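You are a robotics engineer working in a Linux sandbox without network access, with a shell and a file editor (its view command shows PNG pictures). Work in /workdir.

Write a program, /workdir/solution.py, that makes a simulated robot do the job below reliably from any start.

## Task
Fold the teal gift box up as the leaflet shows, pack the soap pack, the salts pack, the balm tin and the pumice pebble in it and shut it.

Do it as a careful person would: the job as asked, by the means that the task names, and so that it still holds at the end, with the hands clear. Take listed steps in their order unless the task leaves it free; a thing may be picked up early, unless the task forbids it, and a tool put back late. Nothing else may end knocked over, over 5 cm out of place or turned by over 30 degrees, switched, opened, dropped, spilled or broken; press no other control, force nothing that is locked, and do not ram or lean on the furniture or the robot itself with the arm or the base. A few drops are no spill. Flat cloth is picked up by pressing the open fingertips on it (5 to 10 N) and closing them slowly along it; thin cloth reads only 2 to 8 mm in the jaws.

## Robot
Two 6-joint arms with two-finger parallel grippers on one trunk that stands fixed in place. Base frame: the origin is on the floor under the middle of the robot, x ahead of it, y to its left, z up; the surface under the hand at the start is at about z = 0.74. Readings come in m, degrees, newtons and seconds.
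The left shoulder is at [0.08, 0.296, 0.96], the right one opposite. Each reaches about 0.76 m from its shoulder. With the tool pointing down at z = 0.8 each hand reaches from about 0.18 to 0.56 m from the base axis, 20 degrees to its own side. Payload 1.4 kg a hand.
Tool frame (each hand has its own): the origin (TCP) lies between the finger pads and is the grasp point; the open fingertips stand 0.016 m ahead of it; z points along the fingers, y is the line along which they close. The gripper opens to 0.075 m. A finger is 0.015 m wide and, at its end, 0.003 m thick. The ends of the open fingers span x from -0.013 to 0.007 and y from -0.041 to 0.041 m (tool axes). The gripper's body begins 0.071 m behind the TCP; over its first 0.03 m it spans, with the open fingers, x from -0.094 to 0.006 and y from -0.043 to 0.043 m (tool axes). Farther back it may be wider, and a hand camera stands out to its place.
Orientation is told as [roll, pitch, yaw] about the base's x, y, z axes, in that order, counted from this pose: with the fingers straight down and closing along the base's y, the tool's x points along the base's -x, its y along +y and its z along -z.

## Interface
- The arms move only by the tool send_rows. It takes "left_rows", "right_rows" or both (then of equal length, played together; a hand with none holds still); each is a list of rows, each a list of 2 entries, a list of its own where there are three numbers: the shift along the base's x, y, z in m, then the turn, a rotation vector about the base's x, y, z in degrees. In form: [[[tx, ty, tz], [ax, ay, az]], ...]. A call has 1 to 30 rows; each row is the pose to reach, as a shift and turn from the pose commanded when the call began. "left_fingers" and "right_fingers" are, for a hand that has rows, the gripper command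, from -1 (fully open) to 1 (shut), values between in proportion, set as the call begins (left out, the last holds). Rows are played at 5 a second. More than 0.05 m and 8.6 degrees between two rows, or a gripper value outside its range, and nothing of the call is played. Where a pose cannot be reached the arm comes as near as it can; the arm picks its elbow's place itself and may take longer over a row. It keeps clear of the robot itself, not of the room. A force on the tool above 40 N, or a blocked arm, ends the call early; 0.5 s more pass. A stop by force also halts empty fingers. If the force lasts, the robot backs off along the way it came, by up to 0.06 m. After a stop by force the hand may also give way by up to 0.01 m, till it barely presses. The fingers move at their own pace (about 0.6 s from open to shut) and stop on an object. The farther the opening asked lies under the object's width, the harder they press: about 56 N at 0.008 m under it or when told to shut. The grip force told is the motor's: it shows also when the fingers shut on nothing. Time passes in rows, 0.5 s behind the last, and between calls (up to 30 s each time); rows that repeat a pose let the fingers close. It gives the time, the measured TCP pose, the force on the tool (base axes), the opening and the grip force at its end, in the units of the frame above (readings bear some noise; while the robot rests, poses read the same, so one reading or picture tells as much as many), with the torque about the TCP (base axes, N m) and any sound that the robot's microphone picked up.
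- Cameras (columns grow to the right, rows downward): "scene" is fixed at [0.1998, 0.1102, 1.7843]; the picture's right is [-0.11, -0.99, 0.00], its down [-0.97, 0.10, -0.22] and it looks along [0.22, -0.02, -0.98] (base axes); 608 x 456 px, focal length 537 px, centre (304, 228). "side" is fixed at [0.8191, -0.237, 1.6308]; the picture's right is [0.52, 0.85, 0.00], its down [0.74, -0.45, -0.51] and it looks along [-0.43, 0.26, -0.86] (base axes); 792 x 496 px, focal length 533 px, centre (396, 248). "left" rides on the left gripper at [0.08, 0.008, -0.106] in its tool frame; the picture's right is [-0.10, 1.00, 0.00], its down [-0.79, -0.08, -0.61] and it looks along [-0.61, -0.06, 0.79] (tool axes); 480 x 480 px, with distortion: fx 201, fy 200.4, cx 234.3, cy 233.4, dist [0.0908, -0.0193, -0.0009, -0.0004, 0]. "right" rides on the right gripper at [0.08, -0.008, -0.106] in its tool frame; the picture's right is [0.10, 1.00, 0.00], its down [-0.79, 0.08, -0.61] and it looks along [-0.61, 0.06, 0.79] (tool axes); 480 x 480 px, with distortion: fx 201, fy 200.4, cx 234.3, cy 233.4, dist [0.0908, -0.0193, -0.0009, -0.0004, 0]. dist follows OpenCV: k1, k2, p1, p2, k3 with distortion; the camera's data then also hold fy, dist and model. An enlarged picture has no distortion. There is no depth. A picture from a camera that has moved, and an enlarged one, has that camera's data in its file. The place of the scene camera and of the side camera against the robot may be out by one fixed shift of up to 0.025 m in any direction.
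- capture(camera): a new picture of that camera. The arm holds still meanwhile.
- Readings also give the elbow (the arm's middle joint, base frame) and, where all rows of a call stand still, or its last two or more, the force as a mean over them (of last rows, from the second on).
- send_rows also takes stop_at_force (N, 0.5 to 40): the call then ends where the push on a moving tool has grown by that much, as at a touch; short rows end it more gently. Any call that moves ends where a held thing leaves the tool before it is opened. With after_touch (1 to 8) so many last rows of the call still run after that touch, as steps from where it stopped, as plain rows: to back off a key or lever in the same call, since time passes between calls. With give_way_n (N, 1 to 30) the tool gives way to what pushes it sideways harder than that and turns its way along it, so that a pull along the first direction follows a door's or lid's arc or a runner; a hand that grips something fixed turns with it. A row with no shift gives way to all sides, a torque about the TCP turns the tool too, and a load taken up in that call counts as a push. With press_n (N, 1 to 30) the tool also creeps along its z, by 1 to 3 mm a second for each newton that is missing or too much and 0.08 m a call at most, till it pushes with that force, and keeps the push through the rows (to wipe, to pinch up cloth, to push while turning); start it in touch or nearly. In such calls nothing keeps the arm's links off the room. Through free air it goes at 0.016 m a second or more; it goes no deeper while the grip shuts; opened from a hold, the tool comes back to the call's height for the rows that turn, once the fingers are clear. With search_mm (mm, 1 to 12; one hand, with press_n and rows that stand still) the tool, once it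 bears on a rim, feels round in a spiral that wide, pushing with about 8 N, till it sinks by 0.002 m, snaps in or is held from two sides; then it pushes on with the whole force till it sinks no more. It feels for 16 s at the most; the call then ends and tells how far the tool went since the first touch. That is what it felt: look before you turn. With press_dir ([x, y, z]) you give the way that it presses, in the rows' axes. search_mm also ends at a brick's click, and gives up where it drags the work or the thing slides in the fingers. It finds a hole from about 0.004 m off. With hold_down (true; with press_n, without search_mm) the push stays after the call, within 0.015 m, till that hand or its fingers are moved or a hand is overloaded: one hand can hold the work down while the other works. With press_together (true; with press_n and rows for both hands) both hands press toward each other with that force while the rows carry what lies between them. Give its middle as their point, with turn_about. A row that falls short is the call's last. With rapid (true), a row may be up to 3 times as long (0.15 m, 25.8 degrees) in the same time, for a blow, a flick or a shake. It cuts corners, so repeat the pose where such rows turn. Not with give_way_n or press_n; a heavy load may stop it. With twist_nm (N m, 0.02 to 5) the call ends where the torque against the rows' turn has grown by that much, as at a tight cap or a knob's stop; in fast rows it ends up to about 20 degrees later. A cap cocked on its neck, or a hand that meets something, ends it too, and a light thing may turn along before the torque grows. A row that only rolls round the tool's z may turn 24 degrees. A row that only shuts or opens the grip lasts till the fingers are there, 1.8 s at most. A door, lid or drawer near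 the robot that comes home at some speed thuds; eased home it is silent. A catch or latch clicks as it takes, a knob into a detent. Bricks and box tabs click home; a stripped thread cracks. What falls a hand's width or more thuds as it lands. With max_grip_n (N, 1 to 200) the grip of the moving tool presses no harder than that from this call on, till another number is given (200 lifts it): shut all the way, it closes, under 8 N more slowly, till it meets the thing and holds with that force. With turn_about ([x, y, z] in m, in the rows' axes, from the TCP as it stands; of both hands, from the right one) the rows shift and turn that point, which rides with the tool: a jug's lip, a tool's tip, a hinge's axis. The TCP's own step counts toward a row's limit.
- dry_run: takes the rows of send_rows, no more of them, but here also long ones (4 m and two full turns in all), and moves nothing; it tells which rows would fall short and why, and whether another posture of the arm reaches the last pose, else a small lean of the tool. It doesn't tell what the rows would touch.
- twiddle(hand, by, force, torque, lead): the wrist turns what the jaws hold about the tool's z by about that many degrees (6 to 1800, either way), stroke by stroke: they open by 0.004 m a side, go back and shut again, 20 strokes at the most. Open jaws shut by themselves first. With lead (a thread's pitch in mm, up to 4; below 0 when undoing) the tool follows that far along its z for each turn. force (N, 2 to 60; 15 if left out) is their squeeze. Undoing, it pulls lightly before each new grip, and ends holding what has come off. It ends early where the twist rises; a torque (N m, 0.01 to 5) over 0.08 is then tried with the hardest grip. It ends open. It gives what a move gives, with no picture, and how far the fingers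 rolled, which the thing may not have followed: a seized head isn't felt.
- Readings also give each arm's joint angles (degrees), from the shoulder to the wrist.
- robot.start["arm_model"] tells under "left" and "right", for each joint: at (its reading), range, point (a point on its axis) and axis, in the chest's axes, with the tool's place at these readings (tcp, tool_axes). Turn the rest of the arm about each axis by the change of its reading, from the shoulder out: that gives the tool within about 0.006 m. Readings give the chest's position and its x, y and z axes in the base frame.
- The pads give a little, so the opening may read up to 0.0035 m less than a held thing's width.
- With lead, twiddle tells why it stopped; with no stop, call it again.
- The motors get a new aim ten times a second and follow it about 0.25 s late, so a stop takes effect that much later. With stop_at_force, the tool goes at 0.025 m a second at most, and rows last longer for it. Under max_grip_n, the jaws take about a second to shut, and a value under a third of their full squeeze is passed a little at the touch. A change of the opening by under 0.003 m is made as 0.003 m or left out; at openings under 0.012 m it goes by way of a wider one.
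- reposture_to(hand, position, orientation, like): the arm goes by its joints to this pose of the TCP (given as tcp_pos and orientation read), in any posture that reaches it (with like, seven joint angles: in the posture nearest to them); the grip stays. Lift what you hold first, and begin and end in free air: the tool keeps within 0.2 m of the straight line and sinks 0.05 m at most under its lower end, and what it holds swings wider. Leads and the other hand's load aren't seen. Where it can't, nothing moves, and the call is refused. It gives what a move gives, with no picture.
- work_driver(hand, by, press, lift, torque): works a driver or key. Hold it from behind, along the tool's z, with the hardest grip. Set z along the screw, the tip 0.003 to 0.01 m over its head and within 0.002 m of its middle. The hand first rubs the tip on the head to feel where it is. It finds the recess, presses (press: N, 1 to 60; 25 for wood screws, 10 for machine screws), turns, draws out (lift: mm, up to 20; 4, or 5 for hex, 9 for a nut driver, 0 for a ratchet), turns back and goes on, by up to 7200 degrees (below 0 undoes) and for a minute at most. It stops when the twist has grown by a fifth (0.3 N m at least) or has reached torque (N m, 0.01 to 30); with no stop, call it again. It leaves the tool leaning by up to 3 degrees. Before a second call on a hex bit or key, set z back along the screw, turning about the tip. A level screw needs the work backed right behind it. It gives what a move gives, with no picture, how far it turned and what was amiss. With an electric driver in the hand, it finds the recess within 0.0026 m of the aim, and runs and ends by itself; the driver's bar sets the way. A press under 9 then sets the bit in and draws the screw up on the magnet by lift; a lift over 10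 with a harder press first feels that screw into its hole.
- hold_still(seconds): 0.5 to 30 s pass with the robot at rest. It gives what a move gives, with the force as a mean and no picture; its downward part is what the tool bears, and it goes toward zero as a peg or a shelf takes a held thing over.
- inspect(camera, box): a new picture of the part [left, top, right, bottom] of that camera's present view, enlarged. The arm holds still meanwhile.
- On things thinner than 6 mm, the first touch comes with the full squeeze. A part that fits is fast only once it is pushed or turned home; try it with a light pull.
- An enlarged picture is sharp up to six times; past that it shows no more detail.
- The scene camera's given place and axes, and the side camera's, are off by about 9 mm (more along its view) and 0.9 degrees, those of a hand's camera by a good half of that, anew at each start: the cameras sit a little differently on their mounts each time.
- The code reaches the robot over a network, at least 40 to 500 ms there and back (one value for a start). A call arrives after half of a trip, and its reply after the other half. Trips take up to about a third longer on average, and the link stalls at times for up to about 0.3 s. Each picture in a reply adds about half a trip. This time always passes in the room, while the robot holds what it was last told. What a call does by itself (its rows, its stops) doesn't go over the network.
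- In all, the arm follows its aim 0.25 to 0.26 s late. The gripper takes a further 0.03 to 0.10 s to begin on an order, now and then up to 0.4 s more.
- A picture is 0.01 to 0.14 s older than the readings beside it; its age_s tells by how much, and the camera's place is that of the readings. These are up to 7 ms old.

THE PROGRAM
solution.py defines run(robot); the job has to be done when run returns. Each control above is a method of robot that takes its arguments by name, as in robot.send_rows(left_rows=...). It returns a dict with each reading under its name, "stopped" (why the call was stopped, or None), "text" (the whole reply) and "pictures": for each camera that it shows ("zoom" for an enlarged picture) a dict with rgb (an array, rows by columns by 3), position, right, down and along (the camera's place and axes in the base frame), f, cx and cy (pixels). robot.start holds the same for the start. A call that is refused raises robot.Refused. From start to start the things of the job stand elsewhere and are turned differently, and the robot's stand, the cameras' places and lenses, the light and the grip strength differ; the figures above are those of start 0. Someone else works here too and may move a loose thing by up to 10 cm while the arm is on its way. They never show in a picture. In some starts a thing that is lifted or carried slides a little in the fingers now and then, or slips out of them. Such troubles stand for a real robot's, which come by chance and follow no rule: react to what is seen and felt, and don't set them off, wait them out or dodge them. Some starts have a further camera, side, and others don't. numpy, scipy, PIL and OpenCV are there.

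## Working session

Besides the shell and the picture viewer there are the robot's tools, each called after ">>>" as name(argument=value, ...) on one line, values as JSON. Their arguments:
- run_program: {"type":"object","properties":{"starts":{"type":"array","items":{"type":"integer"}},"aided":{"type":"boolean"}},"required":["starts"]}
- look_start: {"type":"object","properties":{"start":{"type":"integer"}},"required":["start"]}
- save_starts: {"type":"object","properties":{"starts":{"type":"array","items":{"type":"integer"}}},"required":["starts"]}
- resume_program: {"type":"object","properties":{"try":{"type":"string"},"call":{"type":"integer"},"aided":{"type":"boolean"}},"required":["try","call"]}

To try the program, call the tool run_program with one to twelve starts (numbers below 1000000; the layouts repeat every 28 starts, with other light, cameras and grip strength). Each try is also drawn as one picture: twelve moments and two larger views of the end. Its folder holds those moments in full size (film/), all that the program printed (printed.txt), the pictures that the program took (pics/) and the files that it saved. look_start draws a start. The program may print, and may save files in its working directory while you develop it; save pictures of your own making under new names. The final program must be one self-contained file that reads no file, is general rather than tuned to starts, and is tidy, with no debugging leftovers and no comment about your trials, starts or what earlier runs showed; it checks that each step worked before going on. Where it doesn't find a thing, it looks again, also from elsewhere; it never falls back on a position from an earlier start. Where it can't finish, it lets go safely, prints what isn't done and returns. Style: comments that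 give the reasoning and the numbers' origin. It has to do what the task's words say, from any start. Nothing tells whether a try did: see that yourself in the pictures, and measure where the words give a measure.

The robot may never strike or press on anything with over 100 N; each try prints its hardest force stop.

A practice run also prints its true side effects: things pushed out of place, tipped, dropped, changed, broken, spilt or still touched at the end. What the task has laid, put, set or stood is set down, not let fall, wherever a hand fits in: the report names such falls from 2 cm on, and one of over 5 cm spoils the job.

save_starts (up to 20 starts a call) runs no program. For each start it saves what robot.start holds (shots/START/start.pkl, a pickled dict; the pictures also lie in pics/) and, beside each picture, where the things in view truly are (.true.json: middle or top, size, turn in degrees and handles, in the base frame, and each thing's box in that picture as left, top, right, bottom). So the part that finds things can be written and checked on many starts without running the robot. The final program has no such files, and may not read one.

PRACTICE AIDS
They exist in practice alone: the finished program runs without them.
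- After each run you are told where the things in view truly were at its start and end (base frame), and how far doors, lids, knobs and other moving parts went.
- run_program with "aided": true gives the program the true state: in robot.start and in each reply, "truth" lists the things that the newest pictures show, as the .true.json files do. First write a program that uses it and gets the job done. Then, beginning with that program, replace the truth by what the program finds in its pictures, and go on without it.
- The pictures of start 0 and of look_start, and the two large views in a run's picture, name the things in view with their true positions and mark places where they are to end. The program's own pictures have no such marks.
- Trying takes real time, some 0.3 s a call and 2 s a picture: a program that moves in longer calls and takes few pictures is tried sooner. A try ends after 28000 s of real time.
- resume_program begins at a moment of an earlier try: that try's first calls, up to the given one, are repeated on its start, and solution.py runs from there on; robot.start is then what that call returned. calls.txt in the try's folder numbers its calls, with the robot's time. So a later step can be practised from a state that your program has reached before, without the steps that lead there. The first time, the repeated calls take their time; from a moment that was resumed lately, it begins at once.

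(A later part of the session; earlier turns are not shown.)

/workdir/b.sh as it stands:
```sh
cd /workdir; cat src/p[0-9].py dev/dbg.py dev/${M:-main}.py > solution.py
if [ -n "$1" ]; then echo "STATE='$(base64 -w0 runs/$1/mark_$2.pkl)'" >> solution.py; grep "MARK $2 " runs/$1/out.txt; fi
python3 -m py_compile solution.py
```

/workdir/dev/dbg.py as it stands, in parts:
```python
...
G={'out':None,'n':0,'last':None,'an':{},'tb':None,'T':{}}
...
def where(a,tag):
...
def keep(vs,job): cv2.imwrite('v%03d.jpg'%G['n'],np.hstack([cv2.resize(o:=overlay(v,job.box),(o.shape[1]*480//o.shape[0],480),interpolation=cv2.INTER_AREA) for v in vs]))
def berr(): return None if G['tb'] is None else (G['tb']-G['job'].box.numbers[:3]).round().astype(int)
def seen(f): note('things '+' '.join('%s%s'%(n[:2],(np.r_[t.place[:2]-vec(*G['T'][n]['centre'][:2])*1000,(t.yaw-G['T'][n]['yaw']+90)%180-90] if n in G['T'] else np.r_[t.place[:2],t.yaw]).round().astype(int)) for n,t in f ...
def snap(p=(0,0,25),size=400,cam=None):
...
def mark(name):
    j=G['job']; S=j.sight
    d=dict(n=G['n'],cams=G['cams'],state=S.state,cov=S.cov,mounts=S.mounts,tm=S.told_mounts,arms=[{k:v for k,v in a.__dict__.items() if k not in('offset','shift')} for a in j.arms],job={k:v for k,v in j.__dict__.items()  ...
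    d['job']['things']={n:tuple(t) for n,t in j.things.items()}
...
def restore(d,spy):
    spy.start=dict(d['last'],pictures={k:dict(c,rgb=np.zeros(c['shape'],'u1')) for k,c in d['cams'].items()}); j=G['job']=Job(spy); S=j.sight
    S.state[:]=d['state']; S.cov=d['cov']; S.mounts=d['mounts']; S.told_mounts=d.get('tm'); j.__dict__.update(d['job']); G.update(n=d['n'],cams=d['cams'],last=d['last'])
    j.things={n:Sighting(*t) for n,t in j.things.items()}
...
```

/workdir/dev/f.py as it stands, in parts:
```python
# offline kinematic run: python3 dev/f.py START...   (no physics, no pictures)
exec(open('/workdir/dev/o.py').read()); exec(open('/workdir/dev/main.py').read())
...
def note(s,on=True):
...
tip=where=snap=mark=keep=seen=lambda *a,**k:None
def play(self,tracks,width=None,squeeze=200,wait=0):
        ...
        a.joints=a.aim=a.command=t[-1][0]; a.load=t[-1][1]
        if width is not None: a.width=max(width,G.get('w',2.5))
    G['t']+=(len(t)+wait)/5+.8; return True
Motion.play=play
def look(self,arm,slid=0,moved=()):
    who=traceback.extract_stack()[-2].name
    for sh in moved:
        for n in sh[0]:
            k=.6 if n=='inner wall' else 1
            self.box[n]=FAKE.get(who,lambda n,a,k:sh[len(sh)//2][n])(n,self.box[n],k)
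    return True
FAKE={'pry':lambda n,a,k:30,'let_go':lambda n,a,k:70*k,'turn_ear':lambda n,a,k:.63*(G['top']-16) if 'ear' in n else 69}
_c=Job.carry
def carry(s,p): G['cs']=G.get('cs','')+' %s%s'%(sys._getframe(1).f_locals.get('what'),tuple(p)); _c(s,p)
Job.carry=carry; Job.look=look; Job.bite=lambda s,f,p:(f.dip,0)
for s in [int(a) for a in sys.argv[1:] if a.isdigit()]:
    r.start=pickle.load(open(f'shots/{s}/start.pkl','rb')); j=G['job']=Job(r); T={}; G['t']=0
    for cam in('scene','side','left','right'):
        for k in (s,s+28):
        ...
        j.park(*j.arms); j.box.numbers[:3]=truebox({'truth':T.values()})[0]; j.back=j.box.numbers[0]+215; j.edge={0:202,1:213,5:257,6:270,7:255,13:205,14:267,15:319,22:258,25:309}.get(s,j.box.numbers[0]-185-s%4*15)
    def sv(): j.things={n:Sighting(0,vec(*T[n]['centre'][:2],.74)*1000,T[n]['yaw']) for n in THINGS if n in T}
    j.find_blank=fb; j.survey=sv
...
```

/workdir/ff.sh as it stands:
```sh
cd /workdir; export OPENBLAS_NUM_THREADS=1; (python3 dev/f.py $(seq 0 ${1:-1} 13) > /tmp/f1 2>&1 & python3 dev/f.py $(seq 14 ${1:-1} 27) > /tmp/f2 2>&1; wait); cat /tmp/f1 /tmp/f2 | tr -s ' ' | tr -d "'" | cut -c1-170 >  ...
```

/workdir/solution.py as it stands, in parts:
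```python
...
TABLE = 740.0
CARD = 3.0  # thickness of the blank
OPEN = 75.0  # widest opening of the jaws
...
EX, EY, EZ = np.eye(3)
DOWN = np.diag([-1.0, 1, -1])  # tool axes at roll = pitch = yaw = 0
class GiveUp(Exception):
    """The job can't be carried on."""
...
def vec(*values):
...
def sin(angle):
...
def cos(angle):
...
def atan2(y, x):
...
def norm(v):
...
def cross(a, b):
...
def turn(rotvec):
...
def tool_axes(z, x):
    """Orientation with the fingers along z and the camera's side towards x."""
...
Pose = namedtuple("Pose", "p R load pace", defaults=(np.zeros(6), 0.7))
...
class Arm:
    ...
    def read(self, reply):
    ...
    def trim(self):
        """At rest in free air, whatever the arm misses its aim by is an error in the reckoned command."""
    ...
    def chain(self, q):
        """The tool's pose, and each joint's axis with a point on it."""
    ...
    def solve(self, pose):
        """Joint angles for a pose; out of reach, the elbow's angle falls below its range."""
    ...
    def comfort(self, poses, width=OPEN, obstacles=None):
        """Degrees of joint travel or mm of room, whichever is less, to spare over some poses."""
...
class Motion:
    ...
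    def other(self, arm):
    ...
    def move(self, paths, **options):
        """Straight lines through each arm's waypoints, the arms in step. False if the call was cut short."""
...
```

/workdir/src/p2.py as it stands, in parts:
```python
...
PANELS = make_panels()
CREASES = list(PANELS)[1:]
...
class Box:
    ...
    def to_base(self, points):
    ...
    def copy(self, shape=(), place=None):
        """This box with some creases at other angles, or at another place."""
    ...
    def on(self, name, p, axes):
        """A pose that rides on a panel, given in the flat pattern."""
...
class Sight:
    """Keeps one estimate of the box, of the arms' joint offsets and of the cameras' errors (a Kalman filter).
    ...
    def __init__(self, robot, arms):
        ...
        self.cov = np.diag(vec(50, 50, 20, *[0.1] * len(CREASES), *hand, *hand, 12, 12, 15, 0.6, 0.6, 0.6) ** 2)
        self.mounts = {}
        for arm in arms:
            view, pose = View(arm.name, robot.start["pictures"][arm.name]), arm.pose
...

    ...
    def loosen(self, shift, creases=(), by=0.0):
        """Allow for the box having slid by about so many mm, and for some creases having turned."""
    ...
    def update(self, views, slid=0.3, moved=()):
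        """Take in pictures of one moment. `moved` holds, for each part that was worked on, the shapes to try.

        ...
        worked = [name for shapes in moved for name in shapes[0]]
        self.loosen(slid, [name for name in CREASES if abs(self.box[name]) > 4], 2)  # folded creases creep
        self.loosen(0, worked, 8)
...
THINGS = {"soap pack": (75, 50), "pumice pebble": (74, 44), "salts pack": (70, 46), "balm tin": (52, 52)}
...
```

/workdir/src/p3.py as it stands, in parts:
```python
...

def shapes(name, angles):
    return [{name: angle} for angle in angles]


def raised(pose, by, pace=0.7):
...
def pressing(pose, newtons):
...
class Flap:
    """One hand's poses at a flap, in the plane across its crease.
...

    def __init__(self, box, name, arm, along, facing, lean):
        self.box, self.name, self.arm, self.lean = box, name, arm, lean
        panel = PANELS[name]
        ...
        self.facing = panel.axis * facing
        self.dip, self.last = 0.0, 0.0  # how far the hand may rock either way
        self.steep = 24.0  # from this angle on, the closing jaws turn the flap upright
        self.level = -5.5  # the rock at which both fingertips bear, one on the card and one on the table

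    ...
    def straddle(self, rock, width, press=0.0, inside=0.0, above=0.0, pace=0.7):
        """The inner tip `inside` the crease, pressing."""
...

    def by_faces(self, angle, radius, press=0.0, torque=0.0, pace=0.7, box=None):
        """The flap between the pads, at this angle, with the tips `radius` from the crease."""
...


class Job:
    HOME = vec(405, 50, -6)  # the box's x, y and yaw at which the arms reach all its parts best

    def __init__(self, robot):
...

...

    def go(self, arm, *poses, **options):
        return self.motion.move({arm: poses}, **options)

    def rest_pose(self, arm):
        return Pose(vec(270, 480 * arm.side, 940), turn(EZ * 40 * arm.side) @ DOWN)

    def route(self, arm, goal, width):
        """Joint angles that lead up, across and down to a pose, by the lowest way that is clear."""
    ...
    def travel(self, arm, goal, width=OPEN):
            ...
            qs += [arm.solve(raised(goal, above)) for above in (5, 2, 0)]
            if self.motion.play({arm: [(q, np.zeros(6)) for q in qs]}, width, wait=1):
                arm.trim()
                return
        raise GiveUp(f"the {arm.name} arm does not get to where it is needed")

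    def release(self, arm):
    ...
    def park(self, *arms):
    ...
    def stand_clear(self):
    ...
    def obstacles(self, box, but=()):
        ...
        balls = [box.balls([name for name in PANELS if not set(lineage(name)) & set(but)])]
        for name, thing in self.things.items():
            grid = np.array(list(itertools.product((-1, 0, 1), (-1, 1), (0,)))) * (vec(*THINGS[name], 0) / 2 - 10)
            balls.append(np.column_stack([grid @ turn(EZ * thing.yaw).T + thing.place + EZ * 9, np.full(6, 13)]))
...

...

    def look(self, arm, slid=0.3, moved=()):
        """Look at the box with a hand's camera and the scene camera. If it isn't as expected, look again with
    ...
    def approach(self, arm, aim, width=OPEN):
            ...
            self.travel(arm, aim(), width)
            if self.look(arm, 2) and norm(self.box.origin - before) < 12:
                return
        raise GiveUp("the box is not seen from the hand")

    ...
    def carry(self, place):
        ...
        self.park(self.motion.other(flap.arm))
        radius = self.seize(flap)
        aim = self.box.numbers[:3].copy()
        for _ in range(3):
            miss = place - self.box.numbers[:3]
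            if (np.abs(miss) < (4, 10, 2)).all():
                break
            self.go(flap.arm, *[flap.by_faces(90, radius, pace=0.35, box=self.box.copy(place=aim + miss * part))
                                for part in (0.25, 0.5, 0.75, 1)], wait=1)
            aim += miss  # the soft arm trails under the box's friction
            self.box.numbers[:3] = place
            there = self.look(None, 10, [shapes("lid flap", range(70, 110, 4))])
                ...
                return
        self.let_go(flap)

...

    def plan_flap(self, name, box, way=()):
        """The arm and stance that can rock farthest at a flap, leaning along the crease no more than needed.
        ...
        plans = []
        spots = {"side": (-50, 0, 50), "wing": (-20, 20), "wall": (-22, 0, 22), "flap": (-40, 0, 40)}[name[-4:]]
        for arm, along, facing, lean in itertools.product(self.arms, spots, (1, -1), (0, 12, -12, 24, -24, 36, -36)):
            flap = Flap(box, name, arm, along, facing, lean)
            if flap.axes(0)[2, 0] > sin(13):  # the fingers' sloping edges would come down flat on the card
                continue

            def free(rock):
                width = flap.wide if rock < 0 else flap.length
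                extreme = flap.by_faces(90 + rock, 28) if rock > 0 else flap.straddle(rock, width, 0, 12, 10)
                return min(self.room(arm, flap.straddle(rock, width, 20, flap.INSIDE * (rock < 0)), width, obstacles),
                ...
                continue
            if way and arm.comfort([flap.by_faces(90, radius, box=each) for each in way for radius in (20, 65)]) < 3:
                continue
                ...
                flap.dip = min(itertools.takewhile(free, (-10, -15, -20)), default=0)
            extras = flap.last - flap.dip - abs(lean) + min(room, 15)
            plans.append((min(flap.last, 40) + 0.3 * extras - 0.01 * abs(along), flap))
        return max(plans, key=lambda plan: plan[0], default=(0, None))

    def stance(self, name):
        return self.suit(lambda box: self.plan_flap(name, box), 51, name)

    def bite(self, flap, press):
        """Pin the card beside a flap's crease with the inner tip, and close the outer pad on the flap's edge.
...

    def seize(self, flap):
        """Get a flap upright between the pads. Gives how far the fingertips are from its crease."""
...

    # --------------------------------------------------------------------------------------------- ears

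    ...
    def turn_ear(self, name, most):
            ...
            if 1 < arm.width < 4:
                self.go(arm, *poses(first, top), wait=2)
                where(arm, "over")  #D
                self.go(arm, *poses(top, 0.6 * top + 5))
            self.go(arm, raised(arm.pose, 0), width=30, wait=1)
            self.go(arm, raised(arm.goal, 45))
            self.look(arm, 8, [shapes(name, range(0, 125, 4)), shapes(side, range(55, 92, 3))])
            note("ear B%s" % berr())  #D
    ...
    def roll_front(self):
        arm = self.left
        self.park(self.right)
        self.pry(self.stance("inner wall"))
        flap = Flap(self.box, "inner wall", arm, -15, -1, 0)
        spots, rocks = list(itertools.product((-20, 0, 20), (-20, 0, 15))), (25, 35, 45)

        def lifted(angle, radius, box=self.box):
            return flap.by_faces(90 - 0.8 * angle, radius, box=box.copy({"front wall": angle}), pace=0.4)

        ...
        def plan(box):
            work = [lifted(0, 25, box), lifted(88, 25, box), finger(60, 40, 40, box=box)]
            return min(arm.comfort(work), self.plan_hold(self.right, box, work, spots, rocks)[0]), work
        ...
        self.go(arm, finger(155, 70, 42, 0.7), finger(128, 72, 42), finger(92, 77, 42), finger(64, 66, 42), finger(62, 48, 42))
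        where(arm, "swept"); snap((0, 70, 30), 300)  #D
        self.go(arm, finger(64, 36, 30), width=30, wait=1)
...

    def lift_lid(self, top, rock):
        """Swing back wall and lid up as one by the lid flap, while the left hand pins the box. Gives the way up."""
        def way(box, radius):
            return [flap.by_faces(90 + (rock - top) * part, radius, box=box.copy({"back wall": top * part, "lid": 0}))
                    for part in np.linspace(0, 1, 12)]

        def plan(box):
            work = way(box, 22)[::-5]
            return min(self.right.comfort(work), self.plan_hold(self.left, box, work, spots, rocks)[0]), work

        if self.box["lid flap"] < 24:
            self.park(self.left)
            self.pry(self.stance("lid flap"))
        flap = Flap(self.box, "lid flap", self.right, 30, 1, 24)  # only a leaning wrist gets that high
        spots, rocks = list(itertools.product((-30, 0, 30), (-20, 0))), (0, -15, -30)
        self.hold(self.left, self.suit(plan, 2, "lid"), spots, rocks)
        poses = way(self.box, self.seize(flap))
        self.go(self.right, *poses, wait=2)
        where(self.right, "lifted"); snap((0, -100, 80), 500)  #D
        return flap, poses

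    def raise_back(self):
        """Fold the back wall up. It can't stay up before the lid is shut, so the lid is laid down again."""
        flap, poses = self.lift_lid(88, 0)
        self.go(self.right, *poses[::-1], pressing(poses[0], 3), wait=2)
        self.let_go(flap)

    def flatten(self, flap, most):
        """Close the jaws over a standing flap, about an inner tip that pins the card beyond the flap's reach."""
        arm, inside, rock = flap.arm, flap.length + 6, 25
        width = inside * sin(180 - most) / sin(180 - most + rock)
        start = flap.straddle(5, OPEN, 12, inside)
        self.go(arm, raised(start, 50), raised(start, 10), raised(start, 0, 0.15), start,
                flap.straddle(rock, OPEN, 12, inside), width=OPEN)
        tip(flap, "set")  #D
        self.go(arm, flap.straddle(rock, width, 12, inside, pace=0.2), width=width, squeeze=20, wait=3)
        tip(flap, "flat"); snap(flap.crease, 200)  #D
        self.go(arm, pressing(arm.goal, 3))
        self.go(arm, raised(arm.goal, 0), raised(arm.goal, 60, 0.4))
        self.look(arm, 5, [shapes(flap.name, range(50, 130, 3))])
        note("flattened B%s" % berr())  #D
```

```bash
cd /workdir; python3 - <<'E'
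s=open('src/p3.py').read()
def between(a,b,new):
    global s
    i=s.index(a); k=s.index(b,i) if b else len(s)
    s=s[:i]+new+s[k:]
def rep(a,b):
    global s
    assert a in s,a
    s=s.replace(a,b)
rep('''width, wait=1):
                arm.trim()
''','''width, wait=1):
''')
rep('''norm(self.box.origin - before) < 12:
''','''norm(self.box.origin - before) < 12:
                arm.trim()
''')
rep('''    def go(self, arm, *poses, **options):
        return self.motion.move({arm: poses}, **options)
''','''    def go(self, arm, *poses, **options):
        return self.motion.move({arm: poses}, **options)

    def dwell(self):
        """A crease that is held folded for a while keeps 58 % of its angle, instead of 52 %."""
        self.motion.robot.hold_still(seconds=18)
''')
rep('''        radius = self.seize(flap)
        aim =''','''        self.seize(flap)
        aim =''')
rep("flap.by_faces(90, radius, pace=0.35, box=","flap.by_faces(90, pace=0.35, box=")
rep("arm.comfort([flap.by_faces(90, radius, box=each) for each in way for radius in (20, 65)])","arm.comfort([raised(flap.by_faces(90, box=each), up) for each in way for up in (0, 45)])")
rep("flap.by_faces(90 + rock, 28)","flap.by_faces(90 + rock)")
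between("    def by_faces(","\n\nclass Job",'''    def by_faces(self, angle, press=0.0, torque=0.0, pace=0.7, box=None):
        """The flap at this angle, with its outer 22 mm between the pads."""
        box = (box or self.box).copy({self.name: angle})
        pose = box.on(self.name, self.crease + self.out * (self.length - 22), self.axes(-90))
        return pose._replace(load=np.r_[-EZ * press, box.axes @ cross(self.out, EZ) * torque], pace=pace)
''')
rep('''        spots = {"side": (-50, 0, 50), "wing": (-20, 20), "wall": (-22, 0, 22), "flap": (-40, 0, 40)}[name[-4:]]
        for arm, along, facing, lean in itertools.product(self.arms, spots, (1, -1), (0, 12, -12, 24, -24, 36, -36)):
            flap = Flap(box, name, arm, along, facing, lean)
            if flap.axes(0)[2, 0] > sin(13):  # the fingers' sloping edges would come down flat on the card
                continue

''','''        for flap in self.stances(name, box):
            arm = flap.arm

''')
rep('''    def plan_flap(self''','''    def stances(self, name, box):
        """The hand may lean well towards its camera; the other way, the fingers' sloping edges would meet the card."""
        spots = {"side": (0, -50, 50), "wing": (-20, 20), "wall": (0, -22, 22), "flap": (0, -40, 40)}[name[-4:]]
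        choices = itertools.product(self.arms, spots, (1, -1), (0, 12, -12, 24, 36))
        return [Flap(box, name, *choice) for choice in choices]

    def plan_flap(self''')
rep("self.box, self.name, self.arm, self.lean = box, name, arm, lean","self.box, self.name, self.arm, self.lean = box, name, arm, lean * facing")
rep('''abs(lean) + min(room, 15)
            plans.append((min(flap.last, 40) + 0.3 * extras - 0.01 * abs(along), flap))''','''abs(flap.lean) + min(room, 15)
            plans.append((min(flap.last, 40) + 0.3 * extras, flap))''')
between("    def stance(self","    def bite(",'''    def plan_fold(self, name, box, most):
        """The stance in which a hand that holds a flap by its faces can turn it farthest."""
        plans, obstacles = [], self.obstacles(box, [name])
        for flap in self.stances(name, box):
            def free(rock):
                return self.room(flap.arm, flap.by_faces(90 + rock, rock / 5), CARD, obstacles) > 1

            if min(self.room(flap.arm, flap.straddle(0, OPEN, 0, 20, up), OPEN, obstacles) for up in (0, 55)) > 1:
                flap.last = max(itertools.takewhile(free, np.linspace(0, most - 90, 13)[[0, 4, 7, 9, 10, 11, 12]]), default=0)
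                plans.append((90 + flap.last - 0.05 * abs(flap.lean), flap))
        return max(plans, key=lambda plan: plan[0], default=(0, None))

''')
between("    def seize(","    # --------------------------------------------------------------------------------------------- ears",'''    def start_flap(self, name):
        if self.box[name] < Flap.STEEP:
            flap = self.suit(lambda box: self.plan_flap(name, box), 51, name)
            self.park(self.motion.other(flap.arm))
            self.pry(flap)

    def seize(self, flap):
        """Get a flap upright between the pads. They close lightly at first and rise, which draws its edge up."""
        arm = flap.arm
        for _ in range(3):
            self.pry(flap)
            inside = (OPEN - flap.length * cos(flap.angle)) / 2
            self.go(arm, flap.straddle(0, OPEN, inside=inside, above=flap.length + 10),
                    flap.straddle(0, OPEN, inside=inside, above=15),
                    flap.straddle(0, OPEN, inside=inside, above=2, pace=0.2), width=OPEN)
            self.go(arm, flap.straddle(0, 10, inside=2, above=2, pace=0.1), width=10, squeeze=10, wait=3)
            self.go(arm, flap.by_faces(90, pace=0.08), wait=1)
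            tip(flap, "up")  #D
            if arm.width < 20:
                self.go(arm, flap.by_faces(90), width=0, wait=1)
            tip(flap, "grasp")  #D
            if 1 < arm.width < 4:
                return
            flap.steep = min(flap.angle + 4, 34)
            self.let_go(flap)
        raise GiveUp(f"the {flap.name} slips out of the jaws")

    def let_go(self, flap, *moved):
        self.go(flap.arm, raised(flap.arm.pose, 0), width=OPEN, wait=1)
        self.go(flap.arm, raised(flap.by_faces(90), 45))
        there = self.look(flap.arm, 8, [*moved, shapes(flap.name, range(0, 125, 3))])
        note("free B%s" % berr())  #D
        return there

    def fold_flap(self, name, most, dwell=False):
        """Fold a flap well past upright, so that it springs back to about there."""
        self.start_flap(name)
        for _ in range(3):
            flap = self.suit(lambda box: self.plan_fold(name, box, most), most - 7, name)
            self.park(self.motion.other(flap.arm))
            self.seize(flap)
            # Past 135 degrees a side's ears meet the walls and must bend back, which takes some pressing.
            self.go(flap.arm, *[flap.by_faces(angle, np.interp(angle, (130, 145), (2, 12)), 0.15)
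                                for angle in np.linspace(90, 90 + flap.last, 10)], wait=2)
            if dwell:
                self.dwell()
            tip(flap, "over")  #D
            self.go(flap.arm, *[flap.by_faces(angle) for angle in np.linspace(90 + flap.last, 90, 5)])
            self.let_go(flap, *[shapes(ear, range(-24, 9, 4)) for ear in CREASES if PANELS[ear].parent == name and False])
            if flap.angle > 0.53 * most - 8 * (not dwell):
                return flap
        raise GiveUp(f"the {name} does not stay up")

    def flatten(self, name, most):
        """Fold a flap nearly flat, farther than a hand can turn it: the inner tip pins the card just beyond the
        flap's reach, and the outer tip closes over it, rising only as it nears the crease."""
        self.fold_flap(name, 124)
        flap = self.suit(lambda box: self.plan_flap(name, box), 42, name)
        arm, inside = flap.arm, flap.length + 2
        self.park(self.motion.other(arm))
        for extra in (0, 3, 6):
            self.hover(flap)
            start = flap.straddle(6, OPEN, 12, inside)
            self.go(arm, raised(start, 55), raised(start, 10), raised(start, 0, 0.15), start, width=OPEN)
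            left = max(180 - most - extra, 3)
            for width, rock in ((56, 18), (40, 28), (inside * sin(left) / sin(left + 22), 22)):
                self.go(arm, flap.straddle(rock, width, 12, inside), width=width, squeeze=20, wait=3)
                tip(flap, "flat")  #D
            self.dwell()
            self.go(arm, raised(arm.goal, 0), raised(arm.goal, 65, 0.4))
            self.go(arm, arm.goal, width=OPEN)
            self.look(arm, 5, [shapes(name, range(50, 130, 3))])
            note("flattened B%s" % berr())  #D
            if flap.angle > 0.58 * most - 8:
                return
        if flap.angle < 80:
            raise GiveUp(f"the {name} does not stay folded")

'''.replace("self.let_go(flap, *[shapes(ear, range(-24, 9, 4)) for ear in CREASES if PANELS[ear].parent == name and False])","self.let_go(flap)"))
rep("        self.steep = 24.0  # from this angle on, the closing jaws turn the flap upright\n","        self.steep = self.STEEP\n")
rep("\n    def __init__(self, box, name, arm, along","    STEEP = 24.0  # from this angle on, the closing jaws turn a flap upright\n\n    def __init__(self, box, name, arm, along")
rep("        self.dip, self.last = 0.0, 0.0","        self.dip, self.last = 0.0, 40.0")
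rep('''                self.go(arm, *poses(first, top), wait=2)
''','''                self.go(arm, *poses(first, top), wait=2)
                if top > most - 14:
                    self.dwell()
''')
rep("shapes(side, range(55, 92, 3))","shapes(side, range(62, 96, 3))")
rep('''        self.park(self.right)
        self.pry(self.stance("inner wall"))
''','''        self.start_flap("inner wall")
''')
rep("def lifted(angle, radius, box=self.box)","def lifted(angle, box=self.box)")
rep("90 - 0.8 * angle, radius, box","90 - 0.8 * angle, box")
rep("lifted(0, 25, box), lifted(88, 25, box)","lifted(0, box), lifted(88, box)")
between("        radius = self.seize(flap)\n        self.go(arm, *[lifted","        where(arm, \"swept\")",'''        self.seize(flap)
        self.go(arm, *[lifted(angle)._replace(load=vec(0, 0, 4 * (angle < 20), 0, 0, 0)) for angle in np.linspace(0, 88, 9)], wait=2)
        where(arm, "front up")  #D
        self.go(arm, *[lifted(angle) for angle in (70, 55)], flap.by_faces(45, box=self.box.copy({"front wall": 45})))
        self.go(arm, raised(arm.pose, 0), width=42, wait=1)
        self.go(arm, finger(110, 105, 42, 0.7), finger(160, 105, 42, 0.7))
        self.look(arm, 3, [[{"front wall": a, "inner wall": b} for a in range(0, 70, 6) for b in range(24, 80, 8)]])
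        where(arm, "rest")  #D
        self.go(arm, finger(160, 60, 42, 0.7), finger(135, 62, 42), finger(115, 73, 42), finger(90, 80, 42), finger(64, 66, 42), finger(62, 48, 42))
''')
between("    def lift_lid(",None,'''    def lift_lid(self, top, rock):
        """Swing back wall and lid up as one by the lid flap, while the left hand pins the box, and lower them again:
        the wall can't stay up before the lid is shut."""
        def way(box):
            return [flap.by_faces(90 + (rock - top) * part, box=box.copy({"back wall": top * part, "lid": 0}))
                    for part in np.linspace(0, 1, 12)]

        def plan(box):
            work = way(box)[::-5]
            return min(self.right.comfort(work), self.plan_hold(self.left, box, work, spots, rocks)[0]), work

        self.start_flap("lid flap")
        flap = Flap(self.box, "lid flap", self.right, 30, 1, 28)  # only a leaning wrist gets that high
        spots, rocks = list(itertools.product((-30, 0, 30), (-20, 0))), (0, -15, -30)
        self.hold(self.left, self.suit(plan, 2, "lid"), spots, rocks)
        self.seize(flap)
        self.go(self.right, *way(self.box), wait=5)
        where(self.right, "lifted"); snap((0, -100, 80), 500)  #D
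        self.go(self.right, *way(self.box)[::-1], wait=2)
        self.let_go(flap, shapes("back wall", range(0, 40, 2)))
        self.release(self.left)

    def shut(self):
        arm = self.right

        def axes(box, lean):
            return box.axes @ turn(EX * lean) @ tool_axes(-EZ, -EX)

        def ramp(angle, box=self.box):
            """The lid's end lies on the back of the leaning fingers, 25 mm from their tips."""
            end = box.copy({"back wall": angle, "lid": 0}).on("lid", vec(0, -314, 0), DOWN).p
            lean = np.interp(angle, (20, 90), (55, 42))
            return Pose(end + axes(box, lean) @ vec(0, -8, 25), axes(box, lean), pace=0.45)

        def touch(wall, lid, along, lean, box=self.box):
            """The fingertips on the lid's outside, so far from its crease."""
            tips = box.copy({"back wall": wall, "lid": lid}).on("lid", vec(0, -139.5 - along, -1), DOWN).p
            return Pose(tips, axes(box, lean), pace=0.25)

        def wall(above, box=self.box):
            return box.pose(vec(0, 88, 30 + above), tool_axes(-EZ, -EX), pace=0.3)

        def plan(box):
            work = [ramp(6, box), ramp(60, box), ramp(90, box), touch(90, 28, 150, 35, box), touch(90, 90, 160, 15, box)]
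            return min(arm.comfort(work), self.left.comfort([wall(0, box), wall(50, box)])), None

        self.suit(plan, 3, "lid")
        self.park(arm)
        self.approach(self.left, lambda: wall(45), 36)
        self.go(self.left, wall(25), wall(0))
        self.go(self.left, wall(0), width=0, squeeze=30, wait=3)
        self.go(self.left, pressing(wall(0), 5))
        where(self.left, "pinched")  #D
        behind = self.box.axes @ vec(0, -35, 0)
        self.approach(arm, lambda: Pose(ramp(6).p + behind + EZ * 60, ramp(6).R), 0)
        self.go(arm, ramp(6)._replace(p=ramp(6).p + behind + EZ, pace=0.3), *map(ramp, range(6, 91, 7)))
        where(arm, "up"); snap((0, -50, 80), 500)  #D
        self.go(arm, *[touch(90, lid, 150, 42 - lid / 4) for lid in (7, 14, 21, 28)])
        where(arm, "broken"); snap((0, -50, 80), 500)  #D
        self.go(self.left, wall(0))
        self.go(self.left, wall(0), width=30, wait=1)
        self.go(self.left, wall(35), wall(35)._replace(p=wall(35).p - 2 * behind, pace=0.7))
        self.park(self.left)
        self.go(arm, touch(90, 28, 85, 35), *[touch(96, lid, 85, 42 - lid / 4) for lid in range(28, 62, 8)])
        where(arm, "wings"); snap((0, 0, 50), 400)  #D
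        self.go(arm, *[touch(96, lid, 85, 42 - lid / 4) for lid in (66, 74, 82)])
        where(arm, "flap"); snap((0, 0, 50), 400)  #D
        self.go(arm, touch(90, 90, 160, 15), pressing(touch(90, 90, 160, 15), 20), wait=3)
        where(arm, "home"); snap((0, 0, 50), 400)  #D
        self.stand_clear()
        self.dwell()
        where(arm, "end"); snap((0, 0, 50), 400)  #D

    # ------------------------------------------------------------------------------------------ packing

    def grip(self, place, yaw, lean):
        """A thing between the pads, with the fingertips 5 mm above what it lies on."""
        axes = turn(EZ * yaw) @ turn(EY * lean) @ tool_axes(-EZ, EX)
        return Pose(place + EZ * 12 + axes @ vec(4, 0, 7), axes)

    def plan_pack(self, name, thing, arms):
        """Which arm takes a thing across its width, and which way round it sets it down: (room, plan)."""
        plans, spot = [], self.box.to_base(vec(*SPOTS[name], CARD))
        obstacles = self.obstacles(self.box, [name])
        turns = range(0, 360, 30 if name == "balm tin" else 180)
        for arm, lean in itertools.product(arms, (0, 15, 30, 42)):
            def best(place, yaws, width):
                rooms = [min(self.room(arm, self.grip(place, yaw, lean), width, obstacles) + 5,
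                             arm.comfort([raised(self.grip(place, yaw, lean), 75)])) for yaw in yaws]
                return max(rooms), yaws[np.argmax(rooms)]

            here, take = best(thing.place, [thing.yaw + each for each in turns], OPEN)
            there, put = best(spot, [self.box.numbers[2] + each for each in (0, 180)], THINGS[name][1] + 10)
            plans.append((min(here, there, 8) - 0.1 * lean - 0.002 * norm(thing.place - arm.base), (arm, lean, take, put)))
        return max(plans, key=lambda plan: plan[0])

    def pick(self, name, thing):
        """Take a thing, after finding it again from above: it may have been moved. Gives the plan, or None."""
        arms = self.arms
        for _ in range(4):
            arm, lean, yaw, put = self.plan_pack(name, thing, arms)[1]
            arms = [arm]
            self.travel(arm, raised(self.grip(thing.place, yaw, lean), 85))
            view = self.sight.take(arm.name)
            arm.trim()
            self.sight.update([view])
            before, thing = thing, find_things(view, thing.place[:2], (150, 150), 1.5, thing.place[2] > TABLE).get(name)
            keep([view], self); seen({name: thing} if thing else {})  #D
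            if thing is None:
                return None
            if name != "balm tin":
                yaw += (thing.yaw - before.yaw + 90) % 180 - 90
            pose = self.grip(thing.place, yaw, lean)
            if norm(thing.place - before.place) < 25:
                self.go(arm, raised(pose, 60), raised(pose, 25, 0.4), raised(pose, 0, 0.2))
                self.go(arm, pose, width=0, squeeze=GENTLE, wait=6)
                where(arm, "took")  #D
                return arm, lean, put
        return None

    def pack(self, name, thing):
        """Move a thing to its spot in the box, as low as what lies between allows. False if it didn't get there."""
        def held():
            return abs(arm.width - THINGS[name][1]) < 9

        plan = self.pick(name, thing)
        if plan is None:
            return False
        arm, lean, yaw = plan
        put = self.grip(self.box.to_base(vec(*SPOTS[name], CARD)), yaw, lean)
        obstacles, start = self.obstacles(self.box, [name]), arm.goal
        poses = []
        for part in np.linspace(0, 1, 16):
            axes = arm.chain(arm.solve(start) * (1 - part) + arm.solve(put) * part)[0].R  # the way round that the wrist can go
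            place = start.p + (put.p - start.p) * part
            near = obstacles[norm(obstacles[:, :2] - place[:2]) < 85]
            top = max((near[:, 2] + near[:, 3]).max(initial=0), TABLE)
            poses.append(Pose(vec(*place[:2], top + 18), self.grip(place, atan2(axes[1, 0], axes[0, 0]), lean).R))
        done = held() and self.go(arm, *poses, wait=1) and held()
        where(arm, "brought")  #D
        if done:
            self.look(None, 2)
            put = self.grip(self.box.to_base(vec(*SPOTS[name], CARD)), yaw, lean)
            self.go(arm, raised(put, 52, 0.3), raised(put, 15, 0.3), raised(put, -2, 0.12), wait=1)
            done = held()
            where(arm, "put")  #D
        self.go(arm, raised(arm.pose, 0), width=min(max(arm.width, THINGS[name][1]) + 10, OPEN), wait=2)
        self.go(arm, raised(arm.goal, 30, 0.3), raised(arm.goal, 60))
        return done

    def pack_all(self):
        packed = set()
        for _ in range(12):
            self.survey()
            packed -= set(self.things)
            if len(packed) == len(THINGS):
                return
            if not self.things:
                break
            name = max(self.things, key=lambda name: self.plan_pack(name, self.things[name], self.arms)[0])
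            note("pack %s %s" % (name, self.plan_pack(name, self.things[name], self.arms)[0]))  #D
            if self.pack(name, self.things[name]):
                packed.add(name)
                G.setdefault("packed", set()).add(name)  #D
        raise GiveUp("not packed: " + ", ".join(sorted(set(THINGS) - packed)))
''')
rep('''        for name, thing in self.things.items():
            grid''','''        for name in set(self.things) - set(but):
            thing = self.things[name]
            grid''')
rep('''def shapes(name''','''# Where the things go in the box, clear of the lid's wings and flap and with room for the fingers between the rows.
SPOTS = {"soap pack": (43, 36), "pumice pebble": (-43, 36), "salts pack": (43, -36), "balm tin": (-43, -36)}
GENTLE = 12.0  # a squeeze that carries ten times a thing's weight and spares the cartons


def shapes(name''')
open('src/p3.py','w').write(s)
s=open('src/p2.py').read()
rep("self.loosen(slid, [name for name in CREASES if abs(self.box[name]) > 4], 2)  # folded creases creep","""self.bent.update(worked, [name for name in CREASES if "ear" in name and PANELS[name].parent in worked])
        self.loosen(slid, self.bent, 2)""")
rep("        self.mounts = {}\n","        self.bent = set()  # creases that have been worked on, and may creep or sag\n        self.mounts = {}\n")
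open('src/p2.py','w').write(s)
s=open('dev/dbg.py').read()
rep("tm=S.told_mounts,","tm=S.told_mounts,bent=S.bent,"); rep("S.told_mounts=d.get('tm');","S.told_mounts=d.get('tm'); S.bent=d.get('bent',set());")
open('dev/dbg.py','w').write(s)
s=open('dev/f.py').read()
between("def look(self","Job.bite" if False else "_c=Job.carry",'''def look(self,arm,slid=0,moved=()):
    who=traceback.extract_stack()[-2].name; up=sys._getframe(2).f_locals
    for sh in moved:
        for n in sh[0]:
            self.box[n]={'pry':30,'let_go':4 if n=='back wall' else .56*up.get('most',85),'turn_ear':.56*G.get('top',0) if 'ear' in n else 84,'flatten':98}.get(who,sh[len(sh)//2][n])
    return True
Job.dwell=lambda s:None; Sight.take=lambda *a:None; Sight.update=lambda *a:None
def find_things(*a): return G['job'].things
_r=Job.roll_front
def rf(s):
    _r(s)
    for n in('front wall','wall top','inner wall','far side','near side','far front ear','near front ear'): s.box[n]=90
Job.roll_front=rf
''')
rep("max(width,G.get('w',2.5))","max(width,48 if squeeze==GENTLE and width==0 else 2.5)")
rep("for n in THINGS if n in T}","for n in THINGS if n in T and n not in G['packed']}"); rep("G['t']=0","G['t']=0; G['packed']=set(); G['cs']=''")
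open('dev/f.py','w').write(s)
E
cat > dev/main.py <<'E'
def main(j):
    steps=dict(a=lambda:(j.find_blank(),j.survey()),b=lambda:j.fold_flap('far side',150,True),c=lambda:j.fold_flap('near side',150,True),
      d=lambda:[j.turn_ear(e+' front ear',146) for e in('far','near')],e=lambda:[j.turn_ear(e+' back ear',157) for e in('far','near')],f=lambda:j.start_flap('inner wall'),g=j.roll_front,
      h=lambda:j.lift_lid(88,0),i=lambda:j.flatten('far wing',166),j=lambda:j.flatten('near wing',166),k=lambda:j.flatten('lid flap',174),l=j.pack_all,m=j.shut)
    for k,f in steps.items():
        if getattr(j,'done','')<k<=LAST: f(); j.done=k; mark(k)
LAST='z'
E
sed -i 's|> solution.py$|> solution.py; echo "LAST=\\"${L:-z}\\"" >> solution.py|' b.sh; cat b.sh | head -1; time ./ff.sh 2
```

```text
cd /workdir; cat src/p[0-9].py dev/dbg.py dev/${M:-main}.py > solution.py; echo "LAST=\"${L:-z}\"" >> solution.py
0 GIVEUP no arm can work at the far wing 202 [406. 85. -20.]
2 GIVEUP no arm can work at the far wing 165.0 [406. 50. -20.]
4 GIVEUP no arm can work at the far wing 256.0 [406. 50. -20.]
6 GIVEUP no arm can work at the far wing 270 [406. 50. -20.]
8 GIVEUP no arm can work at the far wing 285.0 [406. 50. -20.]
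10 GIVEUP no arm can work at the far wing 264.0 [406. 50. -20.]
12 GIVEUP no arm can work at the far wing 305.0 [406. 50. -20.]
14 GIVEUP no arm can work at the far wing 267 [406. 50. -20.]
16 GIVEUP no arm can work at the far wing 242.0 [406. 50. -20.]
18 GIVEUP no arm can work at the far wing 267.0 [406. 50. -20.]
20 GIVEUP no arm can work at the far wing 299.0 [406. 50. -20.]
22 GIVEUP no arm can work at the far wing 258 [406. 50. -20.]
24 GIVEUP no arm can work at the far wing 309.0 [406. 50. -20.]
26 GIVEUP no arm can work at the far wing 266.0 [406. 50. -20.]
      5  !! [rf:27, roll_front:596] 
real	9m11.705s
user	18m12.241s
sys	0m0.265s
```

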